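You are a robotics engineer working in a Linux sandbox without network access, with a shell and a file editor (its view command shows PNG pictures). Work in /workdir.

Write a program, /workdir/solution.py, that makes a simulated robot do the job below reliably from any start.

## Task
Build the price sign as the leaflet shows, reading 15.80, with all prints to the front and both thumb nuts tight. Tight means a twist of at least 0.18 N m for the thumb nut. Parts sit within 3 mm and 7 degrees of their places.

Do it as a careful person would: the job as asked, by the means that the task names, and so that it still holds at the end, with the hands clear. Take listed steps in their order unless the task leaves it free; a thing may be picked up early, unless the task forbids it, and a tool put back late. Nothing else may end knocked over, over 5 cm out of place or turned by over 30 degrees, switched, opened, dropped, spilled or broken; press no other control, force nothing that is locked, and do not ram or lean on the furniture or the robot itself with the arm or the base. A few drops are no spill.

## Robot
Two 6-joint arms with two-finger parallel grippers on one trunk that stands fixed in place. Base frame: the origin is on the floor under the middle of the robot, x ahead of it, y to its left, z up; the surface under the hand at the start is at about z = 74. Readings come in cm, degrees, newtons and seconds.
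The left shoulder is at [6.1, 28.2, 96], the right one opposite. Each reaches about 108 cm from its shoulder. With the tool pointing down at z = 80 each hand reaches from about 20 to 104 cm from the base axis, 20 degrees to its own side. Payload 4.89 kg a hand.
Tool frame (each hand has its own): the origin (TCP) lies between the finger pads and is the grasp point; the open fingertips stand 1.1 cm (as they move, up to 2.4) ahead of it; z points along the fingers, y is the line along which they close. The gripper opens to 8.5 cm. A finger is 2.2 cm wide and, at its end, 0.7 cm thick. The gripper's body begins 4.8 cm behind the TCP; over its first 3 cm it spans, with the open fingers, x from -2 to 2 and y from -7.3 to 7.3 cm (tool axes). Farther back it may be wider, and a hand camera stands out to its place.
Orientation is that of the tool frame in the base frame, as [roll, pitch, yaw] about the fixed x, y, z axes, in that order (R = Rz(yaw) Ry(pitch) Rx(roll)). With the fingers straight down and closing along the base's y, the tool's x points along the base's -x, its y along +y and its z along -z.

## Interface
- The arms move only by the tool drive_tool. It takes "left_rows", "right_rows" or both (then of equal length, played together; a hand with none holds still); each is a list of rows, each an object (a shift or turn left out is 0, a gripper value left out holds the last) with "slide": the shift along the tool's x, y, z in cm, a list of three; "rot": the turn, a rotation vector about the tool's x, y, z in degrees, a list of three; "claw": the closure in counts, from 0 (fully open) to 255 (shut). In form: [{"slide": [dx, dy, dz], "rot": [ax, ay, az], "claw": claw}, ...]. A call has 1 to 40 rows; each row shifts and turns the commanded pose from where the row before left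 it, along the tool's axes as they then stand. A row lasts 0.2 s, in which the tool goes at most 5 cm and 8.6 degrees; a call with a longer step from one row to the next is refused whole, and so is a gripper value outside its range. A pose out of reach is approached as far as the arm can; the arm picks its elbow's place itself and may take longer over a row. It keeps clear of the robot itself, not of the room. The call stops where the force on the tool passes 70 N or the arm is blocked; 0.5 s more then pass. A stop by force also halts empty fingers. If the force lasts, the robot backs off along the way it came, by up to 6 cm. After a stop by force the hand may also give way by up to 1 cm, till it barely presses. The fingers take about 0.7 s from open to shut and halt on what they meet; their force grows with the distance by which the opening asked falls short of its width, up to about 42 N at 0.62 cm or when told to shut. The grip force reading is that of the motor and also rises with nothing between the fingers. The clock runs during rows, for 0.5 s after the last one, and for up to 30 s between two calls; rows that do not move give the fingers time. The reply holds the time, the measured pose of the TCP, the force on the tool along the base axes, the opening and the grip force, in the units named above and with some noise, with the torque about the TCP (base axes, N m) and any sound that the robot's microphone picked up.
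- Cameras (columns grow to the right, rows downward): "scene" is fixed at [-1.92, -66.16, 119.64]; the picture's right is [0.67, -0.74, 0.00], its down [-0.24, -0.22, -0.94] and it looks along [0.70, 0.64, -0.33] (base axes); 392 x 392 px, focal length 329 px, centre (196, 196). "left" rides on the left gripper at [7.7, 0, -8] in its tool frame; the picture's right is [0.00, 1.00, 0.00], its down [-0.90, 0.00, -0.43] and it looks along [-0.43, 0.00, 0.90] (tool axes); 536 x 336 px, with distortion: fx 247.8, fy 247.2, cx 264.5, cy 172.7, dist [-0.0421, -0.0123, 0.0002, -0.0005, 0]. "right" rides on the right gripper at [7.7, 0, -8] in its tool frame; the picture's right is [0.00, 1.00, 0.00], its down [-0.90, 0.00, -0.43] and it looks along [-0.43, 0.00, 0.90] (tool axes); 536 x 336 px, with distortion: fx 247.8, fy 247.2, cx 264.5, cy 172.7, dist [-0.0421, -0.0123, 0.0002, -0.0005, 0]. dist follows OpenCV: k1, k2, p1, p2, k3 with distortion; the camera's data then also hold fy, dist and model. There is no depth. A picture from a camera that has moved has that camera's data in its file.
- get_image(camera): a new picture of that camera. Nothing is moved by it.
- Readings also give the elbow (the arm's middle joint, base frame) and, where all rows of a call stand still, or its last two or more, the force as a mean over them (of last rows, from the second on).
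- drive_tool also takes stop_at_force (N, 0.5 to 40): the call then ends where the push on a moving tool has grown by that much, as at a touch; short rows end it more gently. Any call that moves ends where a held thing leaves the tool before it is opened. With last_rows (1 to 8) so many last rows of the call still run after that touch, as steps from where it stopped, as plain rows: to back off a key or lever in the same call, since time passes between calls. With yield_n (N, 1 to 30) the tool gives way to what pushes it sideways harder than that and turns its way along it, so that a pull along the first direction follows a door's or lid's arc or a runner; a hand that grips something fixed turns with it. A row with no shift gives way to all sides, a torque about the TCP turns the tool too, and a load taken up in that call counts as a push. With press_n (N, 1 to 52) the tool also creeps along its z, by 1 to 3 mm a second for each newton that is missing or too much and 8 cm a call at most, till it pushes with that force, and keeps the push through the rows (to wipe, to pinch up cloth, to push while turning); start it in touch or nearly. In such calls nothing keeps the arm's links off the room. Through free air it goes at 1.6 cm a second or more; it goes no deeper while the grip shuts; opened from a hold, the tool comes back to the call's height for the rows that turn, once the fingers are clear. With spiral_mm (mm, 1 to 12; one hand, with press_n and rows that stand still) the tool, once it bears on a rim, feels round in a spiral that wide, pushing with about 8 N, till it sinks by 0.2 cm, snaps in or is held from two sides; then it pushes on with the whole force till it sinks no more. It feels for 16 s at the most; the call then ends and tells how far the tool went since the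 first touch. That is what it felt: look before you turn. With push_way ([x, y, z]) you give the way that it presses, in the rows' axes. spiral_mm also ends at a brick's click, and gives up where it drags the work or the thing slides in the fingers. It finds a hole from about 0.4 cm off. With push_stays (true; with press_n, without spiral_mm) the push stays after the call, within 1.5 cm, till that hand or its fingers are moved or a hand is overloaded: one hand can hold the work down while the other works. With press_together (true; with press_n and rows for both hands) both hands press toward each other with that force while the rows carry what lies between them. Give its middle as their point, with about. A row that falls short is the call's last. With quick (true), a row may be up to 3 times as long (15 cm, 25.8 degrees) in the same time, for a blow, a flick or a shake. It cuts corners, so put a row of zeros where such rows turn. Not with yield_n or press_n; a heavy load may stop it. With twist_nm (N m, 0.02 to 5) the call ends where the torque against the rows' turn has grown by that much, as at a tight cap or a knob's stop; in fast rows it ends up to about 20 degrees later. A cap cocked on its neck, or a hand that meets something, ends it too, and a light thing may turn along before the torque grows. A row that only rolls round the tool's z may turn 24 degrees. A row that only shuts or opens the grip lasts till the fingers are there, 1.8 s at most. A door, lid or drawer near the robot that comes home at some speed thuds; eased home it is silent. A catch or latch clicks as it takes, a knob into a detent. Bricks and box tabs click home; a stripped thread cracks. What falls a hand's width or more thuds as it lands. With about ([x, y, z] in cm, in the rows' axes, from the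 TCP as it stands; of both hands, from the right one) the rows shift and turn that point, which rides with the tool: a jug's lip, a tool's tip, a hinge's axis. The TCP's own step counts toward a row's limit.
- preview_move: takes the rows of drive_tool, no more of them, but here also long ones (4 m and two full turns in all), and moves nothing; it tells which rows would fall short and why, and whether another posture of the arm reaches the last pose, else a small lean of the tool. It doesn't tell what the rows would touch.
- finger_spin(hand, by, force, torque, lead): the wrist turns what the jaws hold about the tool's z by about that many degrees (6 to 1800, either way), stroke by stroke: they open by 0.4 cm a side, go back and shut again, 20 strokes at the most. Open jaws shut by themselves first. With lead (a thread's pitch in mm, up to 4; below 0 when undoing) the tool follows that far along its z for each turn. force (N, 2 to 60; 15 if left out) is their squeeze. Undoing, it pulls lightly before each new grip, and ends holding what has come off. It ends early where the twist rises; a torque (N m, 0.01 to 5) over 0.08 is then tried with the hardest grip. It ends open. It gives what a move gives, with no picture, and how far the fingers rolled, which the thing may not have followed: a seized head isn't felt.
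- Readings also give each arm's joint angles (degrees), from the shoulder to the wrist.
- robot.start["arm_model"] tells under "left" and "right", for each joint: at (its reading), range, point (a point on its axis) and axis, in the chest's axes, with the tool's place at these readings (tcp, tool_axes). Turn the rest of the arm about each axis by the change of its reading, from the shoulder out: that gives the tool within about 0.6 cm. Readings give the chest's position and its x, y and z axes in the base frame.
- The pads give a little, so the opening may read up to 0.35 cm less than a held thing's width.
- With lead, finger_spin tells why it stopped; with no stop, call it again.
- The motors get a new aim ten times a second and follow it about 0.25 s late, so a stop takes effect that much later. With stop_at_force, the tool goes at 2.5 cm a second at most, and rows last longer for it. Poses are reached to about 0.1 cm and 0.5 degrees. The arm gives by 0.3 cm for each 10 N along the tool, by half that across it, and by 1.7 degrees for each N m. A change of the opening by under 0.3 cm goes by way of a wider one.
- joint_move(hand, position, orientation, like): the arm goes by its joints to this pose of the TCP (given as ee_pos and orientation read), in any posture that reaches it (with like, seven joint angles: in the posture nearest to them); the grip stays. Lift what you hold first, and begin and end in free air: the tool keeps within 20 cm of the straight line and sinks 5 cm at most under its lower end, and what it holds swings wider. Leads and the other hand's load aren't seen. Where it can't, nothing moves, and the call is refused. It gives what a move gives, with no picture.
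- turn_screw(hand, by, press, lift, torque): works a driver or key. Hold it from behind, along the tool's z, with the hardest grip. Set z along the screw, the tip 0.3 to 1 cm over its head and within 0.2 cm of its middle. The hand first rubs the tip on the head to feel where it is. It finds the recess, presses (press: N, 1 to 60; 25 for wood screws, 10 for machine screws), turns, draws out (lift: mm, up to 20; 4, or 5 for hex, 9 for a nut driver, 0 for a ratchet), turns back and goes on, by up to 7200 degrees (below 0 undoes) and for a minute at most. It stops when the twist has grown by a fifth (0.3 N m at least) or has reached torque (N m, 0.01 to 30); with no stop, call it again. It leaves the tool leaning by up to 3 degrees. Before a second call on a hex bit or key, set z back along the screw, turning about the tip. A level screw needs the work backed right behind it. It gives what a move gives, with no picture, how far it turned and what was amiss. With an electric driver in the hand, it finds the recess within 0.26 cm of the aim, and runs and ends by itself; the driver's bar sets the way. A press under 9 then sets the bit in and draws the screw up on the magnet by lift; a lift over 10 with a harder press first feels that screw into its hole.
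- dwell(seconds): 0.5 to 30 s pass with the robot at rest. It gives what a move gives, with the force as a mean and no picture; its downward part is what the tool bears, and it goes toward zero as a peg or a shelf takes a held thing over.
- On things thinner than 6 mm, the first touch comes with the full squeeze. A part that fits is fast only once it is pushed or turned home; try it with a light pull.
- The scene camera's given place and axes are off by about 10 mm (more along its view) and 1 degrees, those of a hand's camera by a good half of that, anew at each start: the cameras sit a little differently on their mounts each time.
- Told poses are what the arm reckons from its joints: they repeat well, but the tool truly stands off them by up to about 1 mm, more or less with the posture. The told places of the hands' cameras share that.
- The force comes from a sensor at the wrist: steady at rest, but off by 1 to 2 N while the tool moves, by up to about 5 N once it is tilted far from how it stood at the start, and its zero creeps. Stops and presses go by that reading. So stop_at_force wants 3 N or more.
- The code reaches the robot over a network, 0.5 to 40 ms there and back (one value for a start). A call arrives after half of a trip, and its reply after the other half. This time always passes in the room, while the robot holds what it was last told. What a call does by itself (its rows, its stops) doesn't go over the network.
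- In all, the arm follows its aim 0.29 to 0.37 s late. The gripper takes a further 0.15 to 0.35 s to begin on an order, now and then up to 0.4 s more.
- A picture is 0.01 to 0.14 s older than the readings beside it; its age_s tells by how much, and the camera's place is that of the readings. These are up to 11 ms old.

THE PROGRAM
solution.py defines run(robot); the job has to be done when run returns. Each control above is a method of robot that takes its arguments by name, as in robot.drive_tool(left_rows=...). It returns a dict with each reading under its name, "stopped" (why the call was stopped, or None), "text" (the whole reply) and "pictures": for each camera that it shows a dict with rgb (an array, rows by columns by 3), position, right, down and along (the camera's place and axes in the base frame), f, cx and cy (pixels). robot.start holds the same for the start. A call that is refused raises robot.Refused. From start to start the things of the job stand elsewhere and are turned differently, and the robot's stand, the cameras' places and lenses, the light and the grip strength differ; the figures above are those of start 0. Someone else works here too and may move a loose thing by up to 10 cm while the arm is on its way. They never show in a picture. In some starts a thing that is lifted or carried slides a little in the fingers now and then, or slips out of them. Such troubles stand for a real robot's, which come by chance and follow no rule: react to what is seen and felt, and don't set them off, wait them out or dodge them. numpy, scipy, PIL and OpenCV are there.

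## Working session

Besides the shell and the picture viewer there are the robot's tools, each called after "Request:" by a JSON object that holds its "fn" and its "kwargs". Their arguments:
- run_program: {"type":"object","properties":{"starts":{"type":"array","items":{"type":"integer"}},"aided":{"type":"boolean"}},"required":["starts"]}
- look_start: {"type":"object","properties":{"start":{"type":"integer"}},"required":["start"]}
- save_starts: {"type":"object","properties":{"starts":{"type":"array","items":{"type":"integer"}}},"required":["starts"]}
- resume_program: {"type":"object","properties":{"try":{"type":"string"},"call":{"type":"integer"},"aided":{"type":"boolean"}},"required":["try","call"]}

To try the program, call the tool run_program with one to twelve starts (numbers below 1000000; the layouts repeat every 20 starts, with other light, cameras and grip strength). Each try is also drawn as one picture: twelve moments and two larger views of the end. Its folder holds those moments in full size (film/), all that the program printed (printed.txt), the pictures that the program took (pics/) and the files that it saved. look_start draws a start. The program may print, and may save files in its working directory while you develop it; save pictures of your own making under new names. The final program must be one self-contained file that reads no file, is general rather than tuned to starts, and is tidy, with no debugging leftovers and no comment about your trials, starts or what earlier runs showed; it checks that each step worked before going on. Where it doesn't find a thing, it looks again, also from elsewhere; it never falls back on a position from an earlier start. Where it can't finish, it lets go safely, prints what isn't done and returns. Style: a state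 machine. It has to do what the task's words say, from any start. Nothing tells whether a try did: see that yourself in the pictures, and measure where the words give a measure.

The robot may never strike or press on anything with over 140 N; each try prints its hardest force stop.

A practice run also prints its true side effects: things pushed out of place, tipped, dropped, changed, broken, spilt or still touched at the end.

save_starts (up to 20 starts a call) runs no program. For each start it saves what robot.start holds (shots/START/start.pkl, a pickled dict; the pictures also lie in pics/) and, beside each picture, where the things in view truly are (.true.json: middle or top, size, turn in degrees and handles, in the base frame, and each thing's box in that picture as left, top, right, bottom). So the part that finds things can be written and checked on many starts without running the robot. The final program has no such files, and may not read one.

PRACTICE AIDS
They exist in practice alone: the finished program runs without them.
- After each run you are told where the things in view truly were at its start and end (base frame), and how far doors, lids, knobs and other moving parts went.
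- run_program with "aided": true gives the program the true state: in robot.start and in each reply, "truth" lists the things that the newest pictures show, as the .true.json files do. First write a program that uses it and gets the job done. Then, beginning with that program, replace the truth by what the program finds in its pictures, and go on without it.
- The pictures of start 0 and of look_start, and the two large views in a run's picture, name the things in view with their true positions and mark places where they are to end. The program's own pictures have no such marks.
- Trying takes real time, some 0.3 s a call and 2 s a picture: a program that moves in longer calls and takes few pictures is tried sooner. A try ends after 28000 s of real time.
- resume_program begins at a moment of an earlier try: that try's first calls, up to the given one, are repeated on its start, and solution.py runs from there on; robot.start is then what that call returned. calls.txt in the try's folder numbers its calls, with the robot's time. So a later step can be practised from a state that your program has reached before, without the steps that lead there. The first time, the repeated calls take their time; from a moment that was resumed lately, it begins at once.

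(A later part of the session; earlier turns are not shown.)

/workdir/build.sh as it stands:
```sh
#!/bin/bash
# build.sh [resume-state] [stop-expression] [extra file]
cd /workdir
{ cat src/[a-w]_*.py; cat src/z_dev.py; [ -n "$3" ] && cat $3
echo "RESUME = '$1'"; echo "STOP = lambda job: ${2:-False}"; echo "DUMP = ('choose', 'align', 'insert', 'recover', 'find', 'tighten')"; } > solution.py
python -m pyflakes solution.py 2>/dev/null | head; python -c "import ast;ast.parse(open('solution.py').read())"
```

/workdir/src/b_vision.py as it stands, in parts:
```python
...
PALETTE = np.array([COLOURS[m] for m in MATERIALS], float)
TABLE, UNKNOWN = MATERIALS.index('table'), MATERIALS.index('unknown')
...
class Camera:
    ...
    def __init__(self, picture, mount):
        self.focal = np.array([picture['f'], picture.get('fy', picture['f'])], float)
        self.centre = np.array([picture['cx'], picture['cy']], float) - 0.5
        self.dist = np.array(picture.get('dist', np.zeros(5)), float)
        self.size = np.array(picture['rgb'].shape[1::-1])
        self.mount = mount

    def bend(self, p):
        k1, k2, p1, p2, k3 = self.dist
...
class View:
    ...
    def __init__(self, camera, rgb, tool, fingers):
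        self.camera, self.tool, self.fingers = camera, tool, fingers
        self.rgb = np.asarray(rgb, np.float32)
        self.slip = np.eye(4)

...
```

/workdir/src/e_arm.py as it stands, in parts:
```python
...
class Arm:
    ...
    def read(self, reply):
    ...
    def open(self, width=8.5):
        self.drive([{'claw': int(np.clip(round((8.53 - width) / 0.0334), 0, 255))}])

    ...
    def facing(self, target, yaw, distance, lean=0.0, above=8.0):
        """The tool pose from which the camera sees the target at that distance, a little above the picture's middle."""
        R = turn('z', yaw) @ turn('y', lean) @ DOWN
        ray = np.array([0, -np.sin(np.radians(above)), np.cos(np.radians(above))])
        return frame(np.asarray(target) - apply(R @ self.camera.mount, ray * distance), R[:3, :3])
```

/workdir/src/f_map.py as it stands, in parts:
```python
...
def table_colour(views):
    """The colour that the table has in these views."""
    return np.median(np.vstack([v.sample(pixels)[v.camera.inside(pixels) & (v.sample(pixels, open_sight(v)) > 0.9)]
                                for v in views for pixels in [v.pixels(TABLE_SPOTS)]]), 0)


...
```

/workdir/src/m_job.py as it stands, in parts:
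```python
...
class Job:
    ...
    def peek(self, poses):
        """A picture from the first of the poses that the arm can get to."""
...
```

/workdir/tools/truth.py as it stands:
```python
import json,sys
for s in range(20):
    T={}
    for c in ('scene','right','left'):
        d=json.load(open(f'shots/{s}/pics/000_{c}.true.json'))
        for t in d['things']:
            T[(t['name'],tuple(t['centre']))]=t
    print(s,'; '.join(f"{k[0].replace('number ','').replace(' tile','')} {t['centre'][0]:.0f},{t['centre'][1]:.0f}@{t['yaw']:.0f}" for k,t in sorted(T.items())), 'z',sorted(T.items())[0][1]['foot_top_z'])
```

```bash
cd /workdir; cat src/m_job.py src/z_dev.py; cat tools/dev.py tools/t12.py
```

```text
# ---------------------------------------------------------------- the job

class Kind:
    """How a kind of part is handled: height of the grasp point over its foot, width between the
    fingers, how far to lift it out, and how far over its seat it first meets the sign."""

    def __init__(self, grip, width, lift, entry):
        self.grip, self.width, self.lift, self.entry = grip, width, lift, entry


KINDS = {'tile': Kind(7.0, 0.8, 3.0, 1.2), 'post': Kind(14.5, 2.0, 4.0, 2.8), 'bar': Kind(2.6, 1.8, 3.0, 8.8),
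         'board': Kind(7.2, 0.4, 3.0, 7.4), 'rail': Kind(2.55, 2.4, 3.0, 2.4), 'nut': Kind(2.7, 2.56, 3.0, 1.2),
         'star': Kind(8.0, 0.4, 3.0, 1.4)}
SHAPES = {'post': post_solids, 'bar': bar_solids, 'board': board_solids, 'rail': rail_solids, 'nut': nut_solids,
          'star': star_solids}
ORDER = ['1', '5', '.', '8', '0', 'unit', 'post a', 'post b', 'bar', 'board', 'rail', 'nut a', 'nut b', 'star']


class Part(Body):
    def __init__(self, name, pose):
        self.name = name
        self.kind = name.split()[0] if name.split()[0] in SHAPES else 'tile'
        super().__init__(tile_solids(name) if self.kind == 'tile' else SHAPES[self.kind](), pose)
        self.placed = False


TRUE_NAMES = {'number one tile': '1', 'number five tile': '5', 'decimal point tile': '.', 'number eight tile': '8',
              'number zero tile': '0', 'unit tile': 'unit', 'number six tile': '6', 'number three tile': '3',
              'grooved post': 'post', 'middle bar': 'bar', 'name board': 'board', 'top rail': 'rail',
              'thumb nut': 'nut', 'offer star': 'star', 'sign base': 'base'}
HOMES = {'left': planar(31, 35, 112, 0) @ DOWN, 'right': planar(35, -48, 112, 0) @ DOWN}
SURVEY = {'left': ((43, 29), (67, 29), (55, 5)), 'right': ((43, -33), (67, -33), (57, -12))}


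def true_pose(t):
    return planar(t['centre'][0], t['centre'][1], t['foot_top_z'][0], t['yaw'])


class Job:
    def __init__(self, robot):
        self.robot = robot
        self.arms = {side: Arm(robot, side) for side in ('left', 'right')}
        self.state, self.part, self.arm = 'survey', None, None
        self.parts, self.fixtures, self.base = {}, {}, None
        self.seat, self.room = None, []

    def advance(self):
        self.state = getattr(self, self.state)()

    # ------------------------------------------------------------ helpers

    def bodies(self, *skip):
        every = [self.base] + list(self.parts.values()) + list(self.fixtures.values())
        return [b for b in every if b is not None and b not in skip and not b.held]

    def near(self, body, *skip):
        at = (self.arm.pose @ body.pose if body.held else body.pose)[:2, 3]
        return [b for b in self.bodies(body, *skip) if np.linalg.norm(b.pose[:2, 3] - at) < 30]

    def obstacles(self, *skip):
        idle = [Body([box('unknown', (-5, 10.5), both(16), (-40, 2.5))], HOMES[arm.side]) for arm in self.arms.values()
                if arm is not self.arm]
        return Obstacles(self.bodies(*skip) + self.room + idle, TABLE_HEIGHT)

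    def use(self, side):
        for arm in self.arms.values():
            if arm.side != side:
                if gap(arm.pose, HOMES[arm.side])[0] > 3:
                    self.arm = arm
                    arm.travel(HOMES[arm.side], self.obstacles())
        self.arm = self.arms[side]

    def peek(self, poses):
        """A picture from the first of the poses that the arm can get to."""
        obstacles = self.obstacles()
        for T in poses:
            path = self.arm.route(T, obstacles)
            if path is not None:
                if not self.arm.follow(path):
                    raise Trouble(f'the arm was stopped: {self.arm.stopped}')
                return self.arm.look()
        return None

    def truth(self, part):
        for name, things in self.robot.seen.items():
            if TRUE_NAMES.get(name) == getattr(part, 'name', 'base').split()[0]:
                at = (self.arm.pose @ part.pose if part.held else part.pose)
                t = min(things, key=lambda t: np.linalg.norm(np.array(t['centre'][:2]) - at[:2, 3]))
                return t['centre'], t['yaw'], t['tilt'], t['foot_top_z']

    # ------------------------------------------------------------ states

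    def survey(self):
        found = {}
        views = []
        self.arms['right'].travel(HOMES['right'], Obstacles([], 94))
        for side in ('left', 'right'):
            self.use(side)
            for x, y in SURVEY[side]:
                self.arm.travel(planar(x, y, 109, 0) @ turn('y', 12) @ DOWN, Obstacles([], 100))
                views.append(self.arm.look())
                for name, things in self.robot.seen.items():
                    if name in TRUE_NAMES and len(things) >= len(found.get(name, [])):
                        found[name] = things
        back, left = table_edges(views)
        note('edges', back, left)
        self.room = [Body([box('unknown', (-60, 160), (0, 30), (-70, 150))], shift(0, left, TABLE_HEIGHT)),
                     Body([box('unknown', (0, 30), (-160, 160), (-70, 150))], shift(back, 0, TABLE_HEIGHT)),
                     Body([box('unknown', (0, 10), (-86, -40), (0, 30))], shift(back - 22, left, TABLE_HEIGHT) @ turn('y', 27))]
        for name, things in found.items():
            name = TRUE_NAMES[name]
            if name == 'base':
                self.base = Body(base_solids(), true_pose(things[0]))
            elif name in ('post', 'nut'):
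                for tag, t in zip('ab', sorted(things, key=lambda t: -t['centre'][1])):
                    self.parts[f'{name} {tag}'] = Part(f'{name} {tag}', true_pose(t))
            else:
                self.parts[name] = Part(name, true_pose(things[0]))
        P = self.parts
        self.fixtures = {'near rack': Body(rack_solids(26, 0.92), P['1'].pose @ shift(-3.3, 0, -0.8)),
                         'far rack': Body(rack_solids(26, 0.92), P['unit'].pose @ shift(3.3, 0, -0.8)),
                         'board rack': Body(rack_solids(24, 0.5), P['board'].pose @ shift(0, 0, -0.8)),
                         'star rack': Body(rack_solids(9, 0.5), P['star'].pose @ shift(0, 0, -0.8)),
                         'post rack': Body(post_holder_solids(), P['post a'].pose @ shift(3.5, 0, -0.8))}
        return 'calibrate'

    def calibrate(self):
        views = []
        for side in ('right', 'left'):
            self.use(side)
            middle = apply(self.base.pose, (0, 0, 2))
            for yaw, lean in ((-80, 15), (0, -12), (0, 25), (80, 15)):
                views.append(self.peek(self.arm.facing(middle, yaw, d, lean - less) for less in (0, 10) for d in (24, 28, 32)))
        views = [v for v in views if v is not None]
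        self.event('calibrate')
        others = self.near(self.base)
        Fit(views, {self.base: spread(2, 2, 0.05, 0.05, 0.05, 5)}, others, mount=spread(1, 1, 1, 2, 2, 2),
            reaches=(16, 10, 6, 3), spacing=7)
        fit = Fit(views, {self.base: spread(1, 1, 0.1, 0.05, 0.05, 2)}, others, mount=spread(1, 1, 1, 2, 2, 2),
                  slip=spread(0.03, 0.03, 0.03, 0.06, 0.06, 0.06), reaches=(3, 2))
        note('base', brief(self.base.pose), *[fit.support(self.base, v) for v in views], self.truth(self.base))
        for arm in self.arms.values():
            note(arm.side, brief(arm.camera.mount))
        return 'choose'

    def choose(self):
        waiting = [self.parts[name] for name in ORDER if not self.parts[name].placed]
        if not waiting:
            return 'end'
        self.part = part = waiting[0]
        self.use(max(self.arms, key=lambda side: self.best_grip(self.arms[side])[0]))
        return 'find'

    def best_grip(self, arm):
        """The best way for the arm to hold the part, as (score, tool pose in the part's frame, seat)."""
        part, kind, busy = self.part, KINDS[self.part.kind], self.arm
        self.arm = arm
        obstacles, self.arm = self.obstacles(part), busy
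        options = []

        def ease(T, rise):
            there = arm.reach(T)
            if there is None or arm.reach(shift(z=rise) @ T) is None:
                return -99.0, 0.0
            joints = there[0]
            strain = 0.002 * abs(joints[5]) + 0.01 * max(0, 60 - joints[2])
            return arm.room([T], obstacles, joints, opening=kind.width + 2.4)[0], strain

        for lean in (0, -8, 8, -15, 15, -22, 22) if part.kind in ('tile', 'star', 'board', 'post') else (0,):
            for flip in (180, 0):
                hold = planar(0, 0, kind.grip, flip) @ turn('y', lean) @ DOWN
                here = ease(part.pose @ hold, kind.lift + 5)
                for k, seat in enumerate(self.seats()):
                    there = ease(seat @ hold, kind.entry + 6)
                    score = min(here[0], 1.8) + min(there[0], 1.0) - here[1] - there[1] - 0.03 * abs(lean)
                    options.append((score + 0.3 * (flip == 180), hold, k, here[0], there[0], lean, flip))
        return max(options, key=lambda option: option[0])

    def find(self):
        part, arm = self.part, self.arm
        height = bounds(part.solids)[1][2]
        middle = apply(part.pose, (0, 0, 0.6 * height))
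        yaw = yaw_of(part.pose) + 90
        if part.kind in ('post', 'bar', 'rail', 'nut'):
            yaw = wrap(yaw, 180)
        view = self.peek(arm.facing(middle, yaw, d, lean) for d in (20, 24, 28) for lean in (0, -10) for yaw in (yaw, yaw + 25, yaw - 25, yaw + 50, yaw - 50))
        self.event('find')
        fit = Fit([view], {part: spread(1, 1, 0.05, 0.3, 0.3, 5)}, self.near(part), reaches=(8, 4, 2))
        note('found', brief(part.pose), fit.support(part), self.truth(part))
        self.views = [view]
        return 'pick'

    def seats(self):
        """The poses in which the part may sit in the sign."""
        part, B, P = self.part, self.base.pose, self.parts
        if part.kind == 'tile':
            return [B @ shift(POCKETS[part.name], 0, PLATE)]
        if part.kind == 'post':
            side = -1 if part.name == 'post a' else 1
            return [B @ planar(side * POST_X, 0, PLATE, 90 + 90 * side)]
        z = {'bar': 8.8, 'board': 10.2, 'rail': 17.6, 'nut': 18.8, 'star': 18.8}[part.kind]
        x = {'nut a': -POST_X, 'nut b': POST_X}.get(part.name, 0)
        return [B @ planar(x, 0, z, yaw) for yaw in ((0,) if part.kind in ('board', 'star') else (0, 180))]

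    def pick(self):
        part, arm, kind = self.part, self.arm, KINDS[self.part.kind]
        opening = kind.width + 2.4
        _, hold, self.seat, *info = self.best_grip(arm)
        note('grip', arm.side, np.array(info))
        arm.open(opening)
        rise = bounds(part.solids)[1][2] - kind.grip + 4.0
        arm.travel(shift(z=rise) @ part.pose @ hold, self.obstacles())
        view = arm.look()
        was = part.pose
        self.event('above')
        if part.pose is not was:
            return 'find'
        fit = Fit(self.views + [view], {part: spread(1, 1, 0.05, 0.3, 0.3, 5)}, self.near(part), reaches=(4, 2),
                  slip=spread(0.03, 0.03, 0.03, 0.06, 0.06, 0.06))
        part.pose = inv(view.tool @ view.slip @ inv(view.tool)) @ part.pose
        note('above', brief(part.pose), fit.support(part, view), self.truth(part))
        grasp = planar(*part.pose[:3, 3], yaw_of(part.pose)) @ hold
        arm.slide(shift(z=0.6) @ grasp, 1.0, stop_at_force=8)
        arm.slide(shift(z=-0.6) @ arm.aim)
        arm.settle(grasp, within=0.08)
        arm.shut()
        arm.look(); self.event('gripped')
        note('gripped', arm.opening, arm.squeeze, arm.force, arm.torque, brief(inv(grasp) @ arm.pose))
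        local = inv(arm.pose) @ part.pose
        ideal = inv(hold)
        part.pose, part.held, arm.load = shift(local[0, 3], 0, local[2, 3]) @ frame(rot=ideal[:3, :3]), True, part
        arm.slide(shift(z=kind.lift) @ arm.aim, 0.5, stop_at_force=12)
        note('lifted', arm.opening, arm.squeeze, arm.force, arm.stopped)
        return 'align'

    def in_hand(self):
        return spread(0.15, 0.02, 0.1, 0.15, 1.0, 0.15)

    def goal(self, height):
        return shift(z=height) @ self.seats()[self.seat] @ inv(self.part.pose)

    def event(self, where):
        """dev: compare all with the truth"""
        out = False
        for body in [self.base] + list(self.parts.values()):
            t = self.truth(body)
            name = getattr(body, 'name', 'base')
            if t is None or (name[:3] in ('pos', 'nut') and len(self.robot.seen['grooved post' if name[0] == 'p' else 'thumb nut']) < 2 and not body.held): continue
            T = self.arm.pose @ body.pose if body.held else body.pose
            size = {'post': 18.4, 'bar': 1.4, 'board': 7.2, 'rail': 2.6, 'nut': 1.6, 'star': 8.8, 'base': 4.4}.get(name.split()[0], 7.0)
            d = np.array(t[0]) - apply(T, (0, 0, size / 2))
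            dy = 0 if name[:3] == 'nut' else wrap(t[1] - yaw_of(T), 180)
            if np.linalg.norm(d) > 0.3 or abs(dy) > 2.5 or t[2] > 2:
                note('EVENT'); print('EVENT', self.robot.calls, self.robot.label, where, name, 'held' if body.held else '', 'room', d, 'own', d @ T[:3, :3], 'dyaw', round(dy), t, 'open', self.arm.opening, [x for x in self.arm.text.split('\n') if x.startswith(('sound', 'stopped', 'heard'))])
                if body.held or t[2] > 5: out = True
                else:
                    new = planar(t[0][0], t[0][1], t[3][0], t[1])
                    body.pose = new
        if out:
            raise Trouble('event')

    def align(self):
        part, arm, kind = self.part, self.arm, KINDS[self.part.kind]
        above = kind.entry + (2.4 if part.kind in ('bar', 'board') else 0) + 2.0
        arm.look(); self.event('lifted')
        try:
            arm.travel(self.goal(above), self.obstacles())
        finally:
            view = arm.look(); self.event('carried')
        fit = Fit([view], {self.base: spread(0.2, 0.2, 0.1, 0.05, 0.05, 1)}, self.near(self.base) + [part], reaches=(5, 3, 2))
        note('base', brief(self.base.pose), fit.support(self.base), fit.doubt(self.base)[:3])
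        arm.slide(self.goal(kind.entry + 0.6), 1.0, stop_at_force=6)
        arm.settle(self.goal(kind.entry + 0.6), part.pose[:3, 3], 0.05)
        arm.look(); self.event('aligned')
        return 'insert'

    def insert(self):
        part, arm, kind = self.part, self.arm, KINDS[self.part.kind]
        arm.feel(shift(z=-kind.entry - 0.6 - 0.4) @ arm.aim, 6.0)
        miss = inv(self.seats()[self.seat]) @ arm.pose @ part.pose
        note('stopped', str(arm.stopped)[:20], arm.force, arm.torque, brief(miss))
        if miss[2, 3] > (0.8 if part.kind == 'nut' else 0.3):
            arm.look(); self.event('jam')
            raise Trouble('jam')
        return 'tighten' if part.kind == 'nut' else 'release'

    def tighten(self):
        arm = self.arm
        for _ in range(6):
            arm.read(self.robot.finger_spin(hand=arm.side, by=1800, force=15, torque=0.35, lead=1.0))
            arm.aim = arm.pose
            note('spin', arm.text.split('\n')[-3:], brief(arm.pose))
            if arm.stopped:
                break
        arm.shut()
        before = heading(arm.pose)
        arm.follow(between(arm.aim, arm.aim @ turn('z', 40), 40), twist_nm=0.26)
        note('check', str(arm.stopped)[:150], before - heading(arm.pose))
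        return 'release'

    def release(self):
        part, arm, kind = self.part, self.arm, KINDS[self.part.kind]
        arm.open(kind.width + 1.6)
        part.pose, part.held, arm.load = self.seats()[self.seat], False, None
        arm.slide(shift(z=bounds(part.solids)[1][2] - kind.grip + 5.0) @ arm.aim, 1.5)
        view = arm.look(); self.event('placed')
        part.placed = True
        return 'choose'


# ======================= development harness (never part of the final program)
import pickle, time, traceback, os


class Tap:
    def __init__(self, robot, calls=0):
        self._r, self.calls, self.log, self.start = robot, calls, [], robot.start
        self.Refused, self.truth, self.clock, self.label = robot.Refused, {}, 0.0, ''
        self.note(robot.start)

    def note(self, reply):
        for t in reply.get('truth') or []:
            if isinstance(t, dict):
                self.truth.setdefault(t['name'], [])
        seen = {}
        tr = reply.get('truth')
        if isinstance(tr, dict):
            tr = tr.get('things', [])
        for t in tr or []:
            seen.setdefault(t['name'], []).append(t)
        self.seen = seen or getattr(self, 'seen', {})
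        self.clock = reply.get('clock', self.clock)

    def __getattr__(self, name):
        def call(**k):
            self.calls += 1
            t = time.time()
            r = getattr(self._r, name)(**k)
            self.note(r)
            extra = [x for x in r['text'].split('\n') if not x.startswith(('left', 'right', 'chest', 'clock', 'stopped', 'taken', 'fingers', 'strokes'))]
            if extra and name != 'get_image': note('HEARD', self.calls, extra); print('HEARD', self.calls, self.label, extra)
            self.log.append((self.calls, name, self.label, k, {a: b for a, b in r.items() if a != 'pictures'}, time.time() - t))
            return r
        return call


def dump(job, tap, name):
    class P(pickle.Pickler):
        def persistent_id(self, o):
            if o is tap: return 'robot'
            if isinstance(o, type) and globals().get(o.__name__) is o and o.__module__ == Tap.__module__: return o.__name__
            if isinstance(o, np.ndarray) and o.ndim == 3 and o.shape[0] == 336: return 'image'
    with open(name, 'wb') as f: P(f).dump(job)


def undump(name, tap):
    class U(pickle.Unpickler):
        def persistent_load(self, p):
            return tap if p == 'robot' else np.zeros((336, 536, 3), np.float32) if p == 'image' else globals()[p]
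    with open(name, 'rb') as f: return U(f).load()


NOTES = None


def note(*words):
    print('   ', *[np.round(w, 2) if isinstance(w, (float, np.ndarray)) else (w[0], round(w[1], 2)) if isinstance(w, tuple) and len(w) == 2 else w for w in words], flush=True, file=NOTES)


def brief(T):
    return np.round(np.r_[T[:3, 3], Rotation.from_matrix(T[:3, :3]).as_euler('xyz', degrees=True)], 2)


def run(robot):
    np.set_printoptions(precision=2, suppress=True, linewidth=200)
    global NOTES
    NOTES = open('notes.txt', 'w')
    t0 = time.time()
    if RESUME:
        tap = Tap(robot, int(RESUME.split('_')[-1][:-4]))
        job = undump('/workdir/runs/' + RESUME, tap)
    else:
        tap = Tap(robot)
        job = Job(tap)
    os.makedirs('st', exist_ok=True) if False else None
    try:
        while job.state != 'end':
            tap.label = f'{job.state} {getattr(job.part, "name", "")}'
            dump(job, tap, f'state_{job.state}_{tap.calls}.pkl') if job.state in DUMP else None
            print(f'[{tap.calls}] {tap.clock:.0f}s {tap.label}', flush=True, file=NOTES)
            if STOP and STOP(job): break
            job.advance()
    except Exception:
        traceback.print_exc(file=NOTES); NOTES.flush(); print('CRASH', tap.label, traceback.format_exc().strip().split('\n')[-1])
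    pickle.dump(tap.log, open('log.pkl', 'wb'))
    dump(job, tap, f'state_last_{tap.calls}.pkl')
    print('calls', tap.calls, 'pictures', sum(l[1] == 'get_image' for l in tap.log), 'real', round(time.time() - t0), 'own', round(time.time() - t0 - sum(l[-1] for l in tap.log)), 'clock', tap.clock)
import pickle,sys,glob,os,time
import numpy as np,cv2
np.set_printoptions(precision=3,suppress=True,linewidth=200)
for f in sorted(glob.glob('/workdir/src/[a-w]_*.py')): exec(compile(open(f).read(),f,'exec'))
_a=np.radians(25.45)
NOM=frame((7.7,0,-8),np.array([[0,1,0],[-np.cos(_a),0,-np.sin(_a)],[-np.sin(_a),0,np.cos(_a)]]).T)
def campose(p):
    return frame(p['position'],Rotation.from_matrix(np.column_stack([p['right'],p['down'],p['along']])).as_matrix())
def toolpose(r,h): return frame(r[h+'_ee_pos'],Rotation.from_euler('xyz',r[h+'_orientation'],degrees=True).as_matrix())
def crude_fingers(o):
    return [box('unknown',(-1.6,1.8),(s*(o/2-0.4),s*(o/2+1.9)),(-4,2.9-1.2*(o/8.5)**2)) for s in(-1,1)]+[box('unknown',(-2.2,2.2),(s*(o/2-0.4),s*7.6),(-8,-0.6-1.2*(o/8.5)**2)) for s in(-1,1)]
def load(run,src='cam',fingers=None):
    L=pickle.load(open(f'/workdir/runs/{run}/log.pkl','rb')); cams={};V={}
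    for name,h,r,p in L:
        if h=='scene': continue
        cams.setdefault(h,Camera(p,NOM.copy()))
        T=campose(p)@inv(NOM) if src=='cam' or h+'_ee_pos' not in r else toolpose(r,h)
        V[name]=View(cams[h],p['rgb'],T,(fingers or crude_fingers)(r.get(h+'_opening',8.5))); V[name].reading=r; V[name].hand=h
    return cams,V
def draw(view,edges,s=3,crop=None,gamma=0.8):
    im=cv2.resize((255*(view.rgb[...,::-1]/255)**gamma).astype(np.uint8),None,fx=s,fy=s,interpolation=cv2.INTER_CUBIC)
    for e in edges:
        if e.view is not view or not len(e.points): continue
        at,_=e.project(); m=e.misses()
        for p,mm,st in zip(at,m,e.strength):
            c=(0,255,0) if abs(mm)<0.4 and st>.15 else (255,255,0) if abs(mm)<0.8 and st>.15 else (255,0,255) if st>.15 else (255,0,0)
            cv2.circle(im,tuple(np.round(((p+0.5)*s-0.5)*8).astype(int)),8,c,-1,cv2.LINE_AA,3)
    if crop is not None: x0,y0,x1,y1=crop; im=im[y0*s:y1*s,x0*s:x1*s]
    return im
def rectify(view,T,xs,ys,res=40):
    x=np.arange(xs[0],xs[1],1/res);y=np.arange(ys[1],ys[0],-1/res)
    P=np.stack([*np.meshgrid(x,y),np.zeros((len(y),len(x)))],-1)
    return view.sample(view.pixels(apply(T,P)))
def tile_imgs(ims,cols):
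    h=max(i.shape[0] for i in ims); w=max(i.shape[1] for i in ims); rows=(len(ims)+cols-1)//cols
    M=np.zeros((rows*h,cols*w,3),np.uint8)
    for k,i in enumerate(ims):
        r,c=divmod(k,cols); M[r*h:r*h+i.shape[0],c*w:c*w+i.shape[1]]=i
    return M
def geofit(edges,make,p0,free,sig=None):
    """refine named geometry params together with nothing else (poses fixed)"""
    from scipy.optimize import least_squares
    S0=make(p0); loc=[]
    for e in edges:
        l=np.zeros_like(e.points)
        for k in np.unique(e.owner): m=e.owner==k; l[m]=apply(inv(S0[k].pose),e.points[m])/S0[k].half
        loc.append(l)
    def setp(x):
        p={**p0,**dict(zip(free,x))}; S=make(p)
        for e,l in zip(edges,loc):
            for k in np.unique(e.owner): m=e.owner==k; e.points[m]=apply(S[k].pose,l[m]*S[k].half)
        return p
    x0=np.array([p0[k] for k in free])
    def res(x):
        setp(x); return np.concatenate([e.misses()*np.sqrt(e.strength) for e in edges if len(e.points)]+[(x-x0)*3])
    r=least_squares(res,x0,loss='cauchy',f_scale=0.4,diff_step=1e-4,max_nfev=15)
    return setp(r.x)
def bundle(F,makers,p0,free,sig=0.3,lens=None,iters=4):
    """joint refinement of the Fit's unknowns and geometry params. makers: {body: fn(p)->solids}"""
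    edges=[e for e in F.edges if len(e.points)]
    loc={}
    for e in edges:
        if e.body in makers:
            S0=e.body.solids; l=np.zeros_like(e.points)
            for k in np.unique(e.owner): m=e.owner==k; l[m]=apply(inv(S0[k].pose),e.points[m])/S0[k].half
            loc[id(e)]=l
    def setp(p):
        for b,mk in makers.items(): b.solids=mk(p)
        for e in edges:
            if id(e) in loc:
                S=e.body.solids
                for k in np.unique(e.owner): m=e.owner==k; e.points[m]=apply(S[k].pose,loc[id(e)][m]*S[k].half)
        for c,(f0,c0) in (lens or {}).items():
            c.focal=f0*(1+p['df']/100); c.centre=c0+np.array([p['dcx'],p['dcy']])*10
    p=dict(p0); n=6*len(F.unknowns); st=np.concatenate([e.strength for e in edges])
    for it in range(iters):
        setp(p); r=np.concatenate([e.misses() for e in edges]); J=np.zeros((len(r),n+len(free))); o=0
        for e in edges:
            sl=slice(o,o+len(e.points)); o+=len(e.points)
            for k,(thing,_,_) in enumerate(F.unknowns):
                if thing is e.body: J[sl,6*k:6*k+6]=e.slopes(inv(e.view.pose)@e.body.place(e.view))
                elif thing is e.view.camera: J[sl,6*k:6*k+6]=-e.slopes(np.eye(4))
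                elif thing is e.view and not e.body.held: J[sl,6*k:6*k+6]=-e.slopes(inv(e.view.camera.mount))
        for j,name in enumerate(free):
            setp({**p,name:p[name]+1e-3}); J[:,n+j]=(np.concatenate([e.misses() for e in edges])-r)*1e3
        w=st/(1+(r/0.6)**2)**2/0.36; H=J.T@(J*w[:,None]); g=J.T@(r*w)
        for k,(thing,name,al) in enumerate(F.unknowns):
            i=np.arange(6*k,6*k+6); H[i,i]+=1/al**2; g[i]+=frame_step(inv(F.priors[k])@getattr(thing,name))/al**2
        for j,name in enumerate(free): H[n+j,n+j]+=1/sig**2; g[n+j]+=(p[name]-p0[name])/sig**2
        d=-np.linalg.solve(H,g)
        for k,(thing,name,_) in enumerate(F.unknowns): setattr(thing,name,getattr(thing,name)@step_frame(d[6*k:6*k+6]))
        for j,name in enumerate(free): p[name]+=d[n+j]
    setp(p); return p
def mad(F): return round(float(np.median(np.abs(np.concatenate([e.misses()[e.strength>.3] for e in F.edges if len(e.points)])))),3)
def show(p): return {k:round(float(v),3) for k,v in p.items()}
def mnt(c): return np.r_[c.mount[:3,3],np.degrees(frame_step(inv(NOM)@c.mount)[3:])]
M12={'right':[7.744,.448,-8.017,-.007,-.148,-.47],'left':[7.957,.208,-8.119,-.541,.681,-.134]}
def setmount(cams,M=M12):
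    for h,c in cams.items(): c.mount=frame(M[h][:3],NOM[:3,:3]@Rotation.from_rotvec(M[h][3:],degrees=True).as_matrix())
def gridimg(im,xs,ys,res,gain=1.0,gamma=0.8,label=''):
    M=(255*np.clip(im*gain/255,0,1)**gamma).astype(np.uint8)[...,::-1].copy()
    for X in np.arange(np.ceil(xs[0]),xs[1]): u=int((X-xs[0])*res); cv2.line(M,(u,0),(u,10),(255,0,0)); cv2.putText(M,str(int(X)),(u-4,22),0,.4,(255,0,0))
    for Y in np.arange(np.ceil(ys[0]),ys[1]): v=int((ys[1]-Y)*res); cv2.line(M,(0,v),(10,v),(255,0,0)); cv2.putText(M,str(int(Y)),(12,v+4),0,.4,(255,0,0))
    cv2.putText(M,label,(30,M.shape[0]-6),0,.45,(0,255,0)); return M
def rect(v,T,xs,ys,res,**k): return gridimg(rectify(v,T,xs,ys,res),xs,ys,res,**k)
UP=turn('x',90)
exec(compile(open('/workdir/src/z_dev.py').read(),'z_dev','exec'))
class FakeTap:
    seen={}
def state(run,pat='last'):
    f=sorted(glob.glob(f'/workdir/runs/{run}/state_{pat}*.pkl'))[0]; return undump(f,FakeTap())
def loadrun(run,job=None):
    """[(call,label,side,view,truth)] for each hand picture of a dev run"""
    job=job or state(run); L=pickle.load(open(f'/workdir/runs/{run}/log.pkl','rb'))
    gets=[l for l in L if l[1]=='get_image']; pics=sorted(glob.glob(f'/workdir/runs/{run}/pics/*.png'),key=lambda f:int(os.path.basename(f).split('_')[0]))[-len(gets):]
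    last=None; out=[]; k=0
    for l in L:
        if l[1]!='get_image':
            if 'left_ee_pos' in l[4]: last=l[4]
            continue
        f=pics[k]; k+=1; h=l[3]['camera']
        if h=='scene' or last is None: continue
        v=View(job.arms[h].camera,cv2.imread(f)[...,::-1],toolpose(last,h),finger_solids(last[h+'_opening'])); v.call,v.label,v.side,v.truth,v.opening,v.file=l[0],l[2],h,l[4].get('truth'),last[h+'_opening'],f
        out.append(v)
    return out
import json
def start_truth(s):
    T={}
    for c in ('scene','right','left'):
        for t in json.load(open(f'/workdir/shots/{s%20}/pics/000_{c}.true.json'))['things']: T[(t['name'],tuple(t['centre']))]=t
    out={}
    for (n,_),t in T.items():
        if n in TRUE_NAMES: out.setdefault(TRUE_NAMES[n],[]).append(true_pose(t))
    return out
def survey_views(run):
    V=[v for v in loadrun(run) if v.label.startswith('survey')][:6]
    for h in ('left','right'):
        W=[v for v in V if v.side==h]
        for v in W: v.rgb=cv2.imread(v.file)[...,::-1].astype(np.float32)
        g=PALETTE[TABLE]/table_colour(W)
        for v in W: v.rgb=(v.rgb*g).astype(np.float32)
    return V
exec(open('/workdir/tools/dev.py').read())
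for run in sys.argv[1:]:
    s=int(run.split('start')[1]); V=survey_views(run); T=start_truth(s); t0=time.time()
    for v in V: v.camera.mount=NOM.copy()
    back,left=table_edges(V); A=Map(V,(25,back-2),(-56,left-1))
    ref={'base':T['base'],'rail':T['rail'],'bar':T['bar'],'nut':T['nut'],'tiles':[T['1'][0]@shift(-3.3),T['unit'][0]@shift(3.3)],'star':T['star'],'board':T['board'],'posts':[T['post'][0]@shift(3.5)],'leaflet':[]}
    out=f'{s}: edges {back:.0f} {left:.0f}'
    for name,(P,yaws) in PATTERNS.items():
        n=len(ref[name]); F=A.search(P,yaws,n+1,8 if name!='nut' else 3); out+=f' | {name}'
        for k,(sc,T1) in enumerate(F):
            if k<n:
                R=min(ref[name],key=lambda R:np.linalg.norm(R[:2,3]-T1[:2,3])); out+=f" {sc:.2f}({np.linalg.norm(R[:2,3]-T1[:2,3]):.1f},{0 if name=='nut' else wrap(yaw_of(R)-yaw_of(T1),360 if name=='base' else 180):.0f})"
            else: out+=f' >{sc:.2f}'+(f'@{T1[0,3]:.0f},{T1[1,3]:.0f},{yaw_of(T1):.0f}' if n==0 or sc>.7*F[n-1][0] else '')
    print(out,round(time.time()-t0,1))
ims=[(np.clip(A.layer(t,z).filled(.5),0,1)*255).astype(np.uint8).T[::-1,::-1] for t,z in (('orange',1.5),('dark',1.2),('wood',2),('print',6),('red',6),('teal',6),('cool',.3),('plain',1.2))]
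cv2.imwrite('v/a.png',tile_imgs([cv2.resize(np.dstack([i]*3),None,fx=1.4,fy=1.4) for i in ims],4))
```

```bash
cd /workdir; python - <<'E'
import re
p='src/m_job.py'; s=open(p).read()
s=s.replace("view = self.peek(arm.facing(middle, yaw, d, lean) for d in (20, 24, 28) for lean in (0, -10) for yaw in (yaw, yaw + 25, yaw - 25, yaw + 50, yaw - 50))",
"view = self.peek(arm.facing(middle, yaw + more, d, lean) for d in (20, 24, 28) for lean in (0, -10) for more in (0, 25, -25, 50, -50))")
s=s.replace("""                        found[name] = things
        back, left""","""                        found[name] = things
            self.arm.camera.gain = (PALETTE[TABLE] / table_colour(views[-3:])).astype(np.float32)
            for view in views[-3:]:
                view.rgb *= self.arm.camera.gain
        back, left""")
open(p,'w').write(s)
p='src/b_vision.py'; s=open(p).read()
s=s.replace("        self.mount = mount\n","        self.mount = mount\n        self.gain = np.ones(3, np.float32)\n")
s=s.replace("self.rgb = np.asarray(rgb, np.float32)","self.rgb = np.asarray(rgb, np.float32) * camera.gain")
open(p,'w').write(s)
E
./build.sh; ls -la --time-style=full-iso runs/ | tail -12; for r in runs/017_start*; do ls -la --time-style=full-iso $r/log.pkl; done; python tools/truth.py | cut -c1-260 | head -24
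```

```text
drwxr-xr-x  4 agent agent 4096 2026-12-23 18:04:58.498180848 +0000 014_start0
drwxr-xr-x  4 agent agent 4096 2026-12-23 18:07:26.846187105 +0000 015_start0
drwxr-xr-x  4 agent agent 4096 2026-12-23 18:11:13.254196655 +0000 016_start1
drwxr-xr-x  4 agent agent 4096 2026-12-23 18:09:49.830193136 +0000 016_start2
drwxr-xr-x  4 agent agent 4096 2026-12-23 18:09:49.250193112 +0000 016_start3
drwxr-xr-x  4 agent agent 4096 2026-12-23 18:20:26.474219989 +0000 016_start4
drwxr-xr-x  4 agent agent 4096 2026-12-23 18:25:49.974233634 +0000 017_start1
drwxr-xr-x  4 agent agent 4096 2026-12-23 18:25:39.434233189 +0000 017_start2
drwxr-xr-x  4 agent agent 4096 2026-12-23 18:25:17.270232254 +0000 017_start3
drwxr-xr-x  4 agent agent 4096 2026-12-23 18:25:34.070232963 +0000 017_start5
drwxr-xr-x  4 agent agent 4096 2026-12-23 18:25:32.190232883 +0000 017_start6
drwxr-xr-x  4 agent agent 4096 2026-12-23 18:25:20.546232392 +0000 017_start7
-rw-r--r-- 1 agent agent 127181 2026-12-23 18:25:44.535142337 +0000 runs/017_start1/log.pkl
-rw-r--r-- 1 agent agent 77158 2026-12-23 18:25:34.005939316 +0000 runs/017_start2/log.pkl
-rw-r--r-- 1 agent agent 57194 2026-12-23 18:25:13.226330393 +0000 runs/017_start3/log.pkl
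-rw-r--r-- 1 agent agent 127306 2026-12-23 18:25:29.511332891 +0000 runs/017_start5/log.pkl
-rw-r--r-- 1 agent agent 121861 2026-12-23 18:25:27.618564527 +0000 runs/017_start6/log.pkl
-rw-r--r-- 1 agent agent 77511 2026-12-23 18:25:16.206232209 +0000 runs/017_start7/log.pkl
0 decimal point 58,20@-75; grooved post 64,-42@77; grooved post 65,-35@-103; middle bar 54,-4@111; name board 84,-31@-87; eight 74,39@-91; five 74,19@-91; one 56,26@-75; six 52,39@-75; zero 54,33@-75; offer star 86,24@-97; sign base 71,-2@-88; thumb nut 55,-21
1 decimal point 44,15@-106; grooved post 55,-35@-79; grooved post 56,-42@101; middle bar 50,-4@104; name board 70,-34@-99; eight 70,44@-106; five 64,25@-106; one 46,21@-106; six 49,34@-106; zero 48,27@-106; offer star 80,32@-60; sign base 64,-4@-92; thumb nut 
2 decimal point 57,26@-90; grooved post 56,-38@82; grooved post 57,-32@-98; middle bar 47,-15@-101; name board 81,-29@-100; eight 65,42@-90; five 65,22@-90; one 57,33@-90; six 57,46@-90; zero 57,39@-90; offer star 83,18@-95; sign base 59,-0@-97; thumb nut 62,-
3 decimal point 45,22@-91; grooved post 50,-41@78; grooved post 52,-34@-102; middle bar 42,-16@43; name board 76,-34@-101; eight 62,44@-85; five 63,24@-85; one 45,29@-91; three 63,31@-85; zero 45,35@-91; offer star 87,25@-105; sign base 60,0@-91; thumb nut 59,
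4 decimal point 68,26@-71; grooved post 67,-40@63; grooved post 71,-34@-117; middle bar 62,12@167; name board 90,-30@-83; eight 75,43@-75; five 80,24@-75; one 65,32@-71; six 61,44@-71; zero 63,38@-71; offer star 88,27@-76; sign base 46,-10@110; thumb nut 70,-8
5 decimal point 55,24@-59; grooved post 64,-44@66; grooved post 67,-38@-114; middle bar 45,0@-165; name board 82,-34@-97; eight 69,42@-98; five 67,22@-98; one 52,30@-59; three 68,28@-98; zero 49,36@-59; offer star 80,27@-124; sign base 68,-1@-83; thumb nut 55,
6 decimal point 42,28@-115; grooved post 39,-20@-84; grooved post 40,-26@96; middle bar 44,4@138; name board 73,-31@-105; eight 65,48@-106; five 60,30@-106; one 45,34@-115; six 50,46@-115; zero 48,40@-115; offer star 77,36@-57; sign base 63,4@-82; thumb nut 56
7 decimal point 42,24@-91; grooved post 45,-26@-67; grooved post 47,-33@113; middle bar 44,6@-63; name board 78,-26@-91; eight 64,51@-87; five 65,31@-87; one 42,30@-91; three 65,38@-87; zero 42,37@-91; offer star 80,40@-89; sign base 61,7@-90; thumb nut 72,-3@
8 decimal point 52,22@-99; grooved post 57,-37@78; grooved post 58,-30@-102; middle bar 45,-1@27; name board 70,-34@-77; eight 68,43@-89; five 68,24@-89; one 53,28@-99; six 56,41@-99; zero 54,35@-99; offer star 83,29@-55; sign base 65,0@-92; thumb nut 54,-22@-
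9 decimal point 50,22@-117; grooved post 70,-44@90; grooved post 70,-37@-90; middle bar 42,-1@106; name board 80,-32@-93; eight 67,37@-93; five 66,17@-93; one 52,28@-117; six 58,40@-117; zero 56,34@-117; offer star 79,21@-70; sign base 63,-4@-87; thumb nut 43,
10 decimal point 49,23@-62; grooved post 51,-40@-51; grooved post 56,-46@129; middle bar 49,2@77; name board 75,-33@-109; eight 62,41@-92; five 62,22@-92; one 46,29@-62; three 62,28@-92; zero 43,34@-62; offer star 81,30@-102; sign base 64,-2@-90; thumb nut 51,
11 decimal point 59,22@-80; grooved post 60,-36@-67; grooved post 63,-43@113; middle bar 46,-1@36; name board 75,-36@-78; eight 66,43@-84; five 68,23@-84; one 58,28@-80; six 56,41@-80; zero 57,35@-80; offer star 87,21@-78; sign base 71,-3@-88; thumb nut 60,-14
12 decimal point 50,25@-76; grooved post 41,-40@53; grooved post 45,-34@-127; middle bar 80,0@-85; name board 61,-22@-85; eight 64,34@-95; five 62,14@-95; one 48,31@-76; six 45,44@-76; zero 46,38@-76; offer star 76,20@-103; sign base 48,1@-85; thumb nut 36,-16
13 decimal point 50,24@-81; grooved post 66,-45@73; grooved post 68,-39@-107; middle bar 44,-0@48; name board 79,-33@-106; eight 71,43@-109; five 64,24@-109; one 49,30@-81; three 66,30@-109; zero 48,37@-81; offer star 82,26@-91; sign base 65,-4@-97; thumb nut 
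14 decimal point 59,22@-85; grooved post 55,-44@77; grooved post 56,-37@-103; middle bar 52,-6@-121; name board 79,-32@-82; eight 67,46@-87; five 68,26@-87; one 58,29@-85; six 57,42@-85; zero 58,35@-85; offer star 78,29@-102; sign base 67,-0@-90; thumb nut 38,
15 decimal point 34,23@-112; grooved post 48,-29@-53; grooved post 52,-35@127; middle bar 36,4@-84; name board 73,-25@-71; eight 65,53@-92; five 64,33@-92; one 37,29@-112; three 64,40@-92; zero 39,36@-112; offer star 78,38@-75; sign base 57,8@-81; thumb nut 43
16 decimal point 37,22@-111; grooved post 48,-33@85; grooved post 49,-26@-95; middle bar 43,3@27; name board 67,-29@-83; eight 60,48@-87; five 61,28@-87; one 39,28@-111; six 44,40@-111; zero 41,34@-111; offer star 74,32@-104; sign base 64,4@-92; thumb nut 37,-
17 decimal point 54,19@-62; grooved post 59,-34@-80; grooved post 60,-41@100; middle bar 44,-18@96; name board 83,-30@-94; eight 69,37@-90; five 69,17@-90; one 51,25@-62; three 69,23@-90; zero 48,31@-62; offer star 79,30@-105; sign base 48,4@177; thumb nut 62,
18 decimal point 37,18@-90; grooved post 38,-37@66; grooved post 41,-30@-114; middle bar 38,-8@-89; name board 71,-19@-114; eight 64,50@-96; five 62,30@-96; one 37,25@-90; three 63,37@-96; zero 37,31@-90; offer star 73,31@-109; sign base 56,1@-97; thumb nut 45
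19 decimal point 47,24@-114; grooved post 52,-44@64; grooved post 55,-38@-116; middle bar 38,-8@-17; name board 74,-34@-97; eight 64,42@-85; five 66,22@-85; one 50,30@-114; six 55,42@-114; zero 53,36@-114; offer star 73,32@-105; sign base 60,1@-87; thumb nut 3
```

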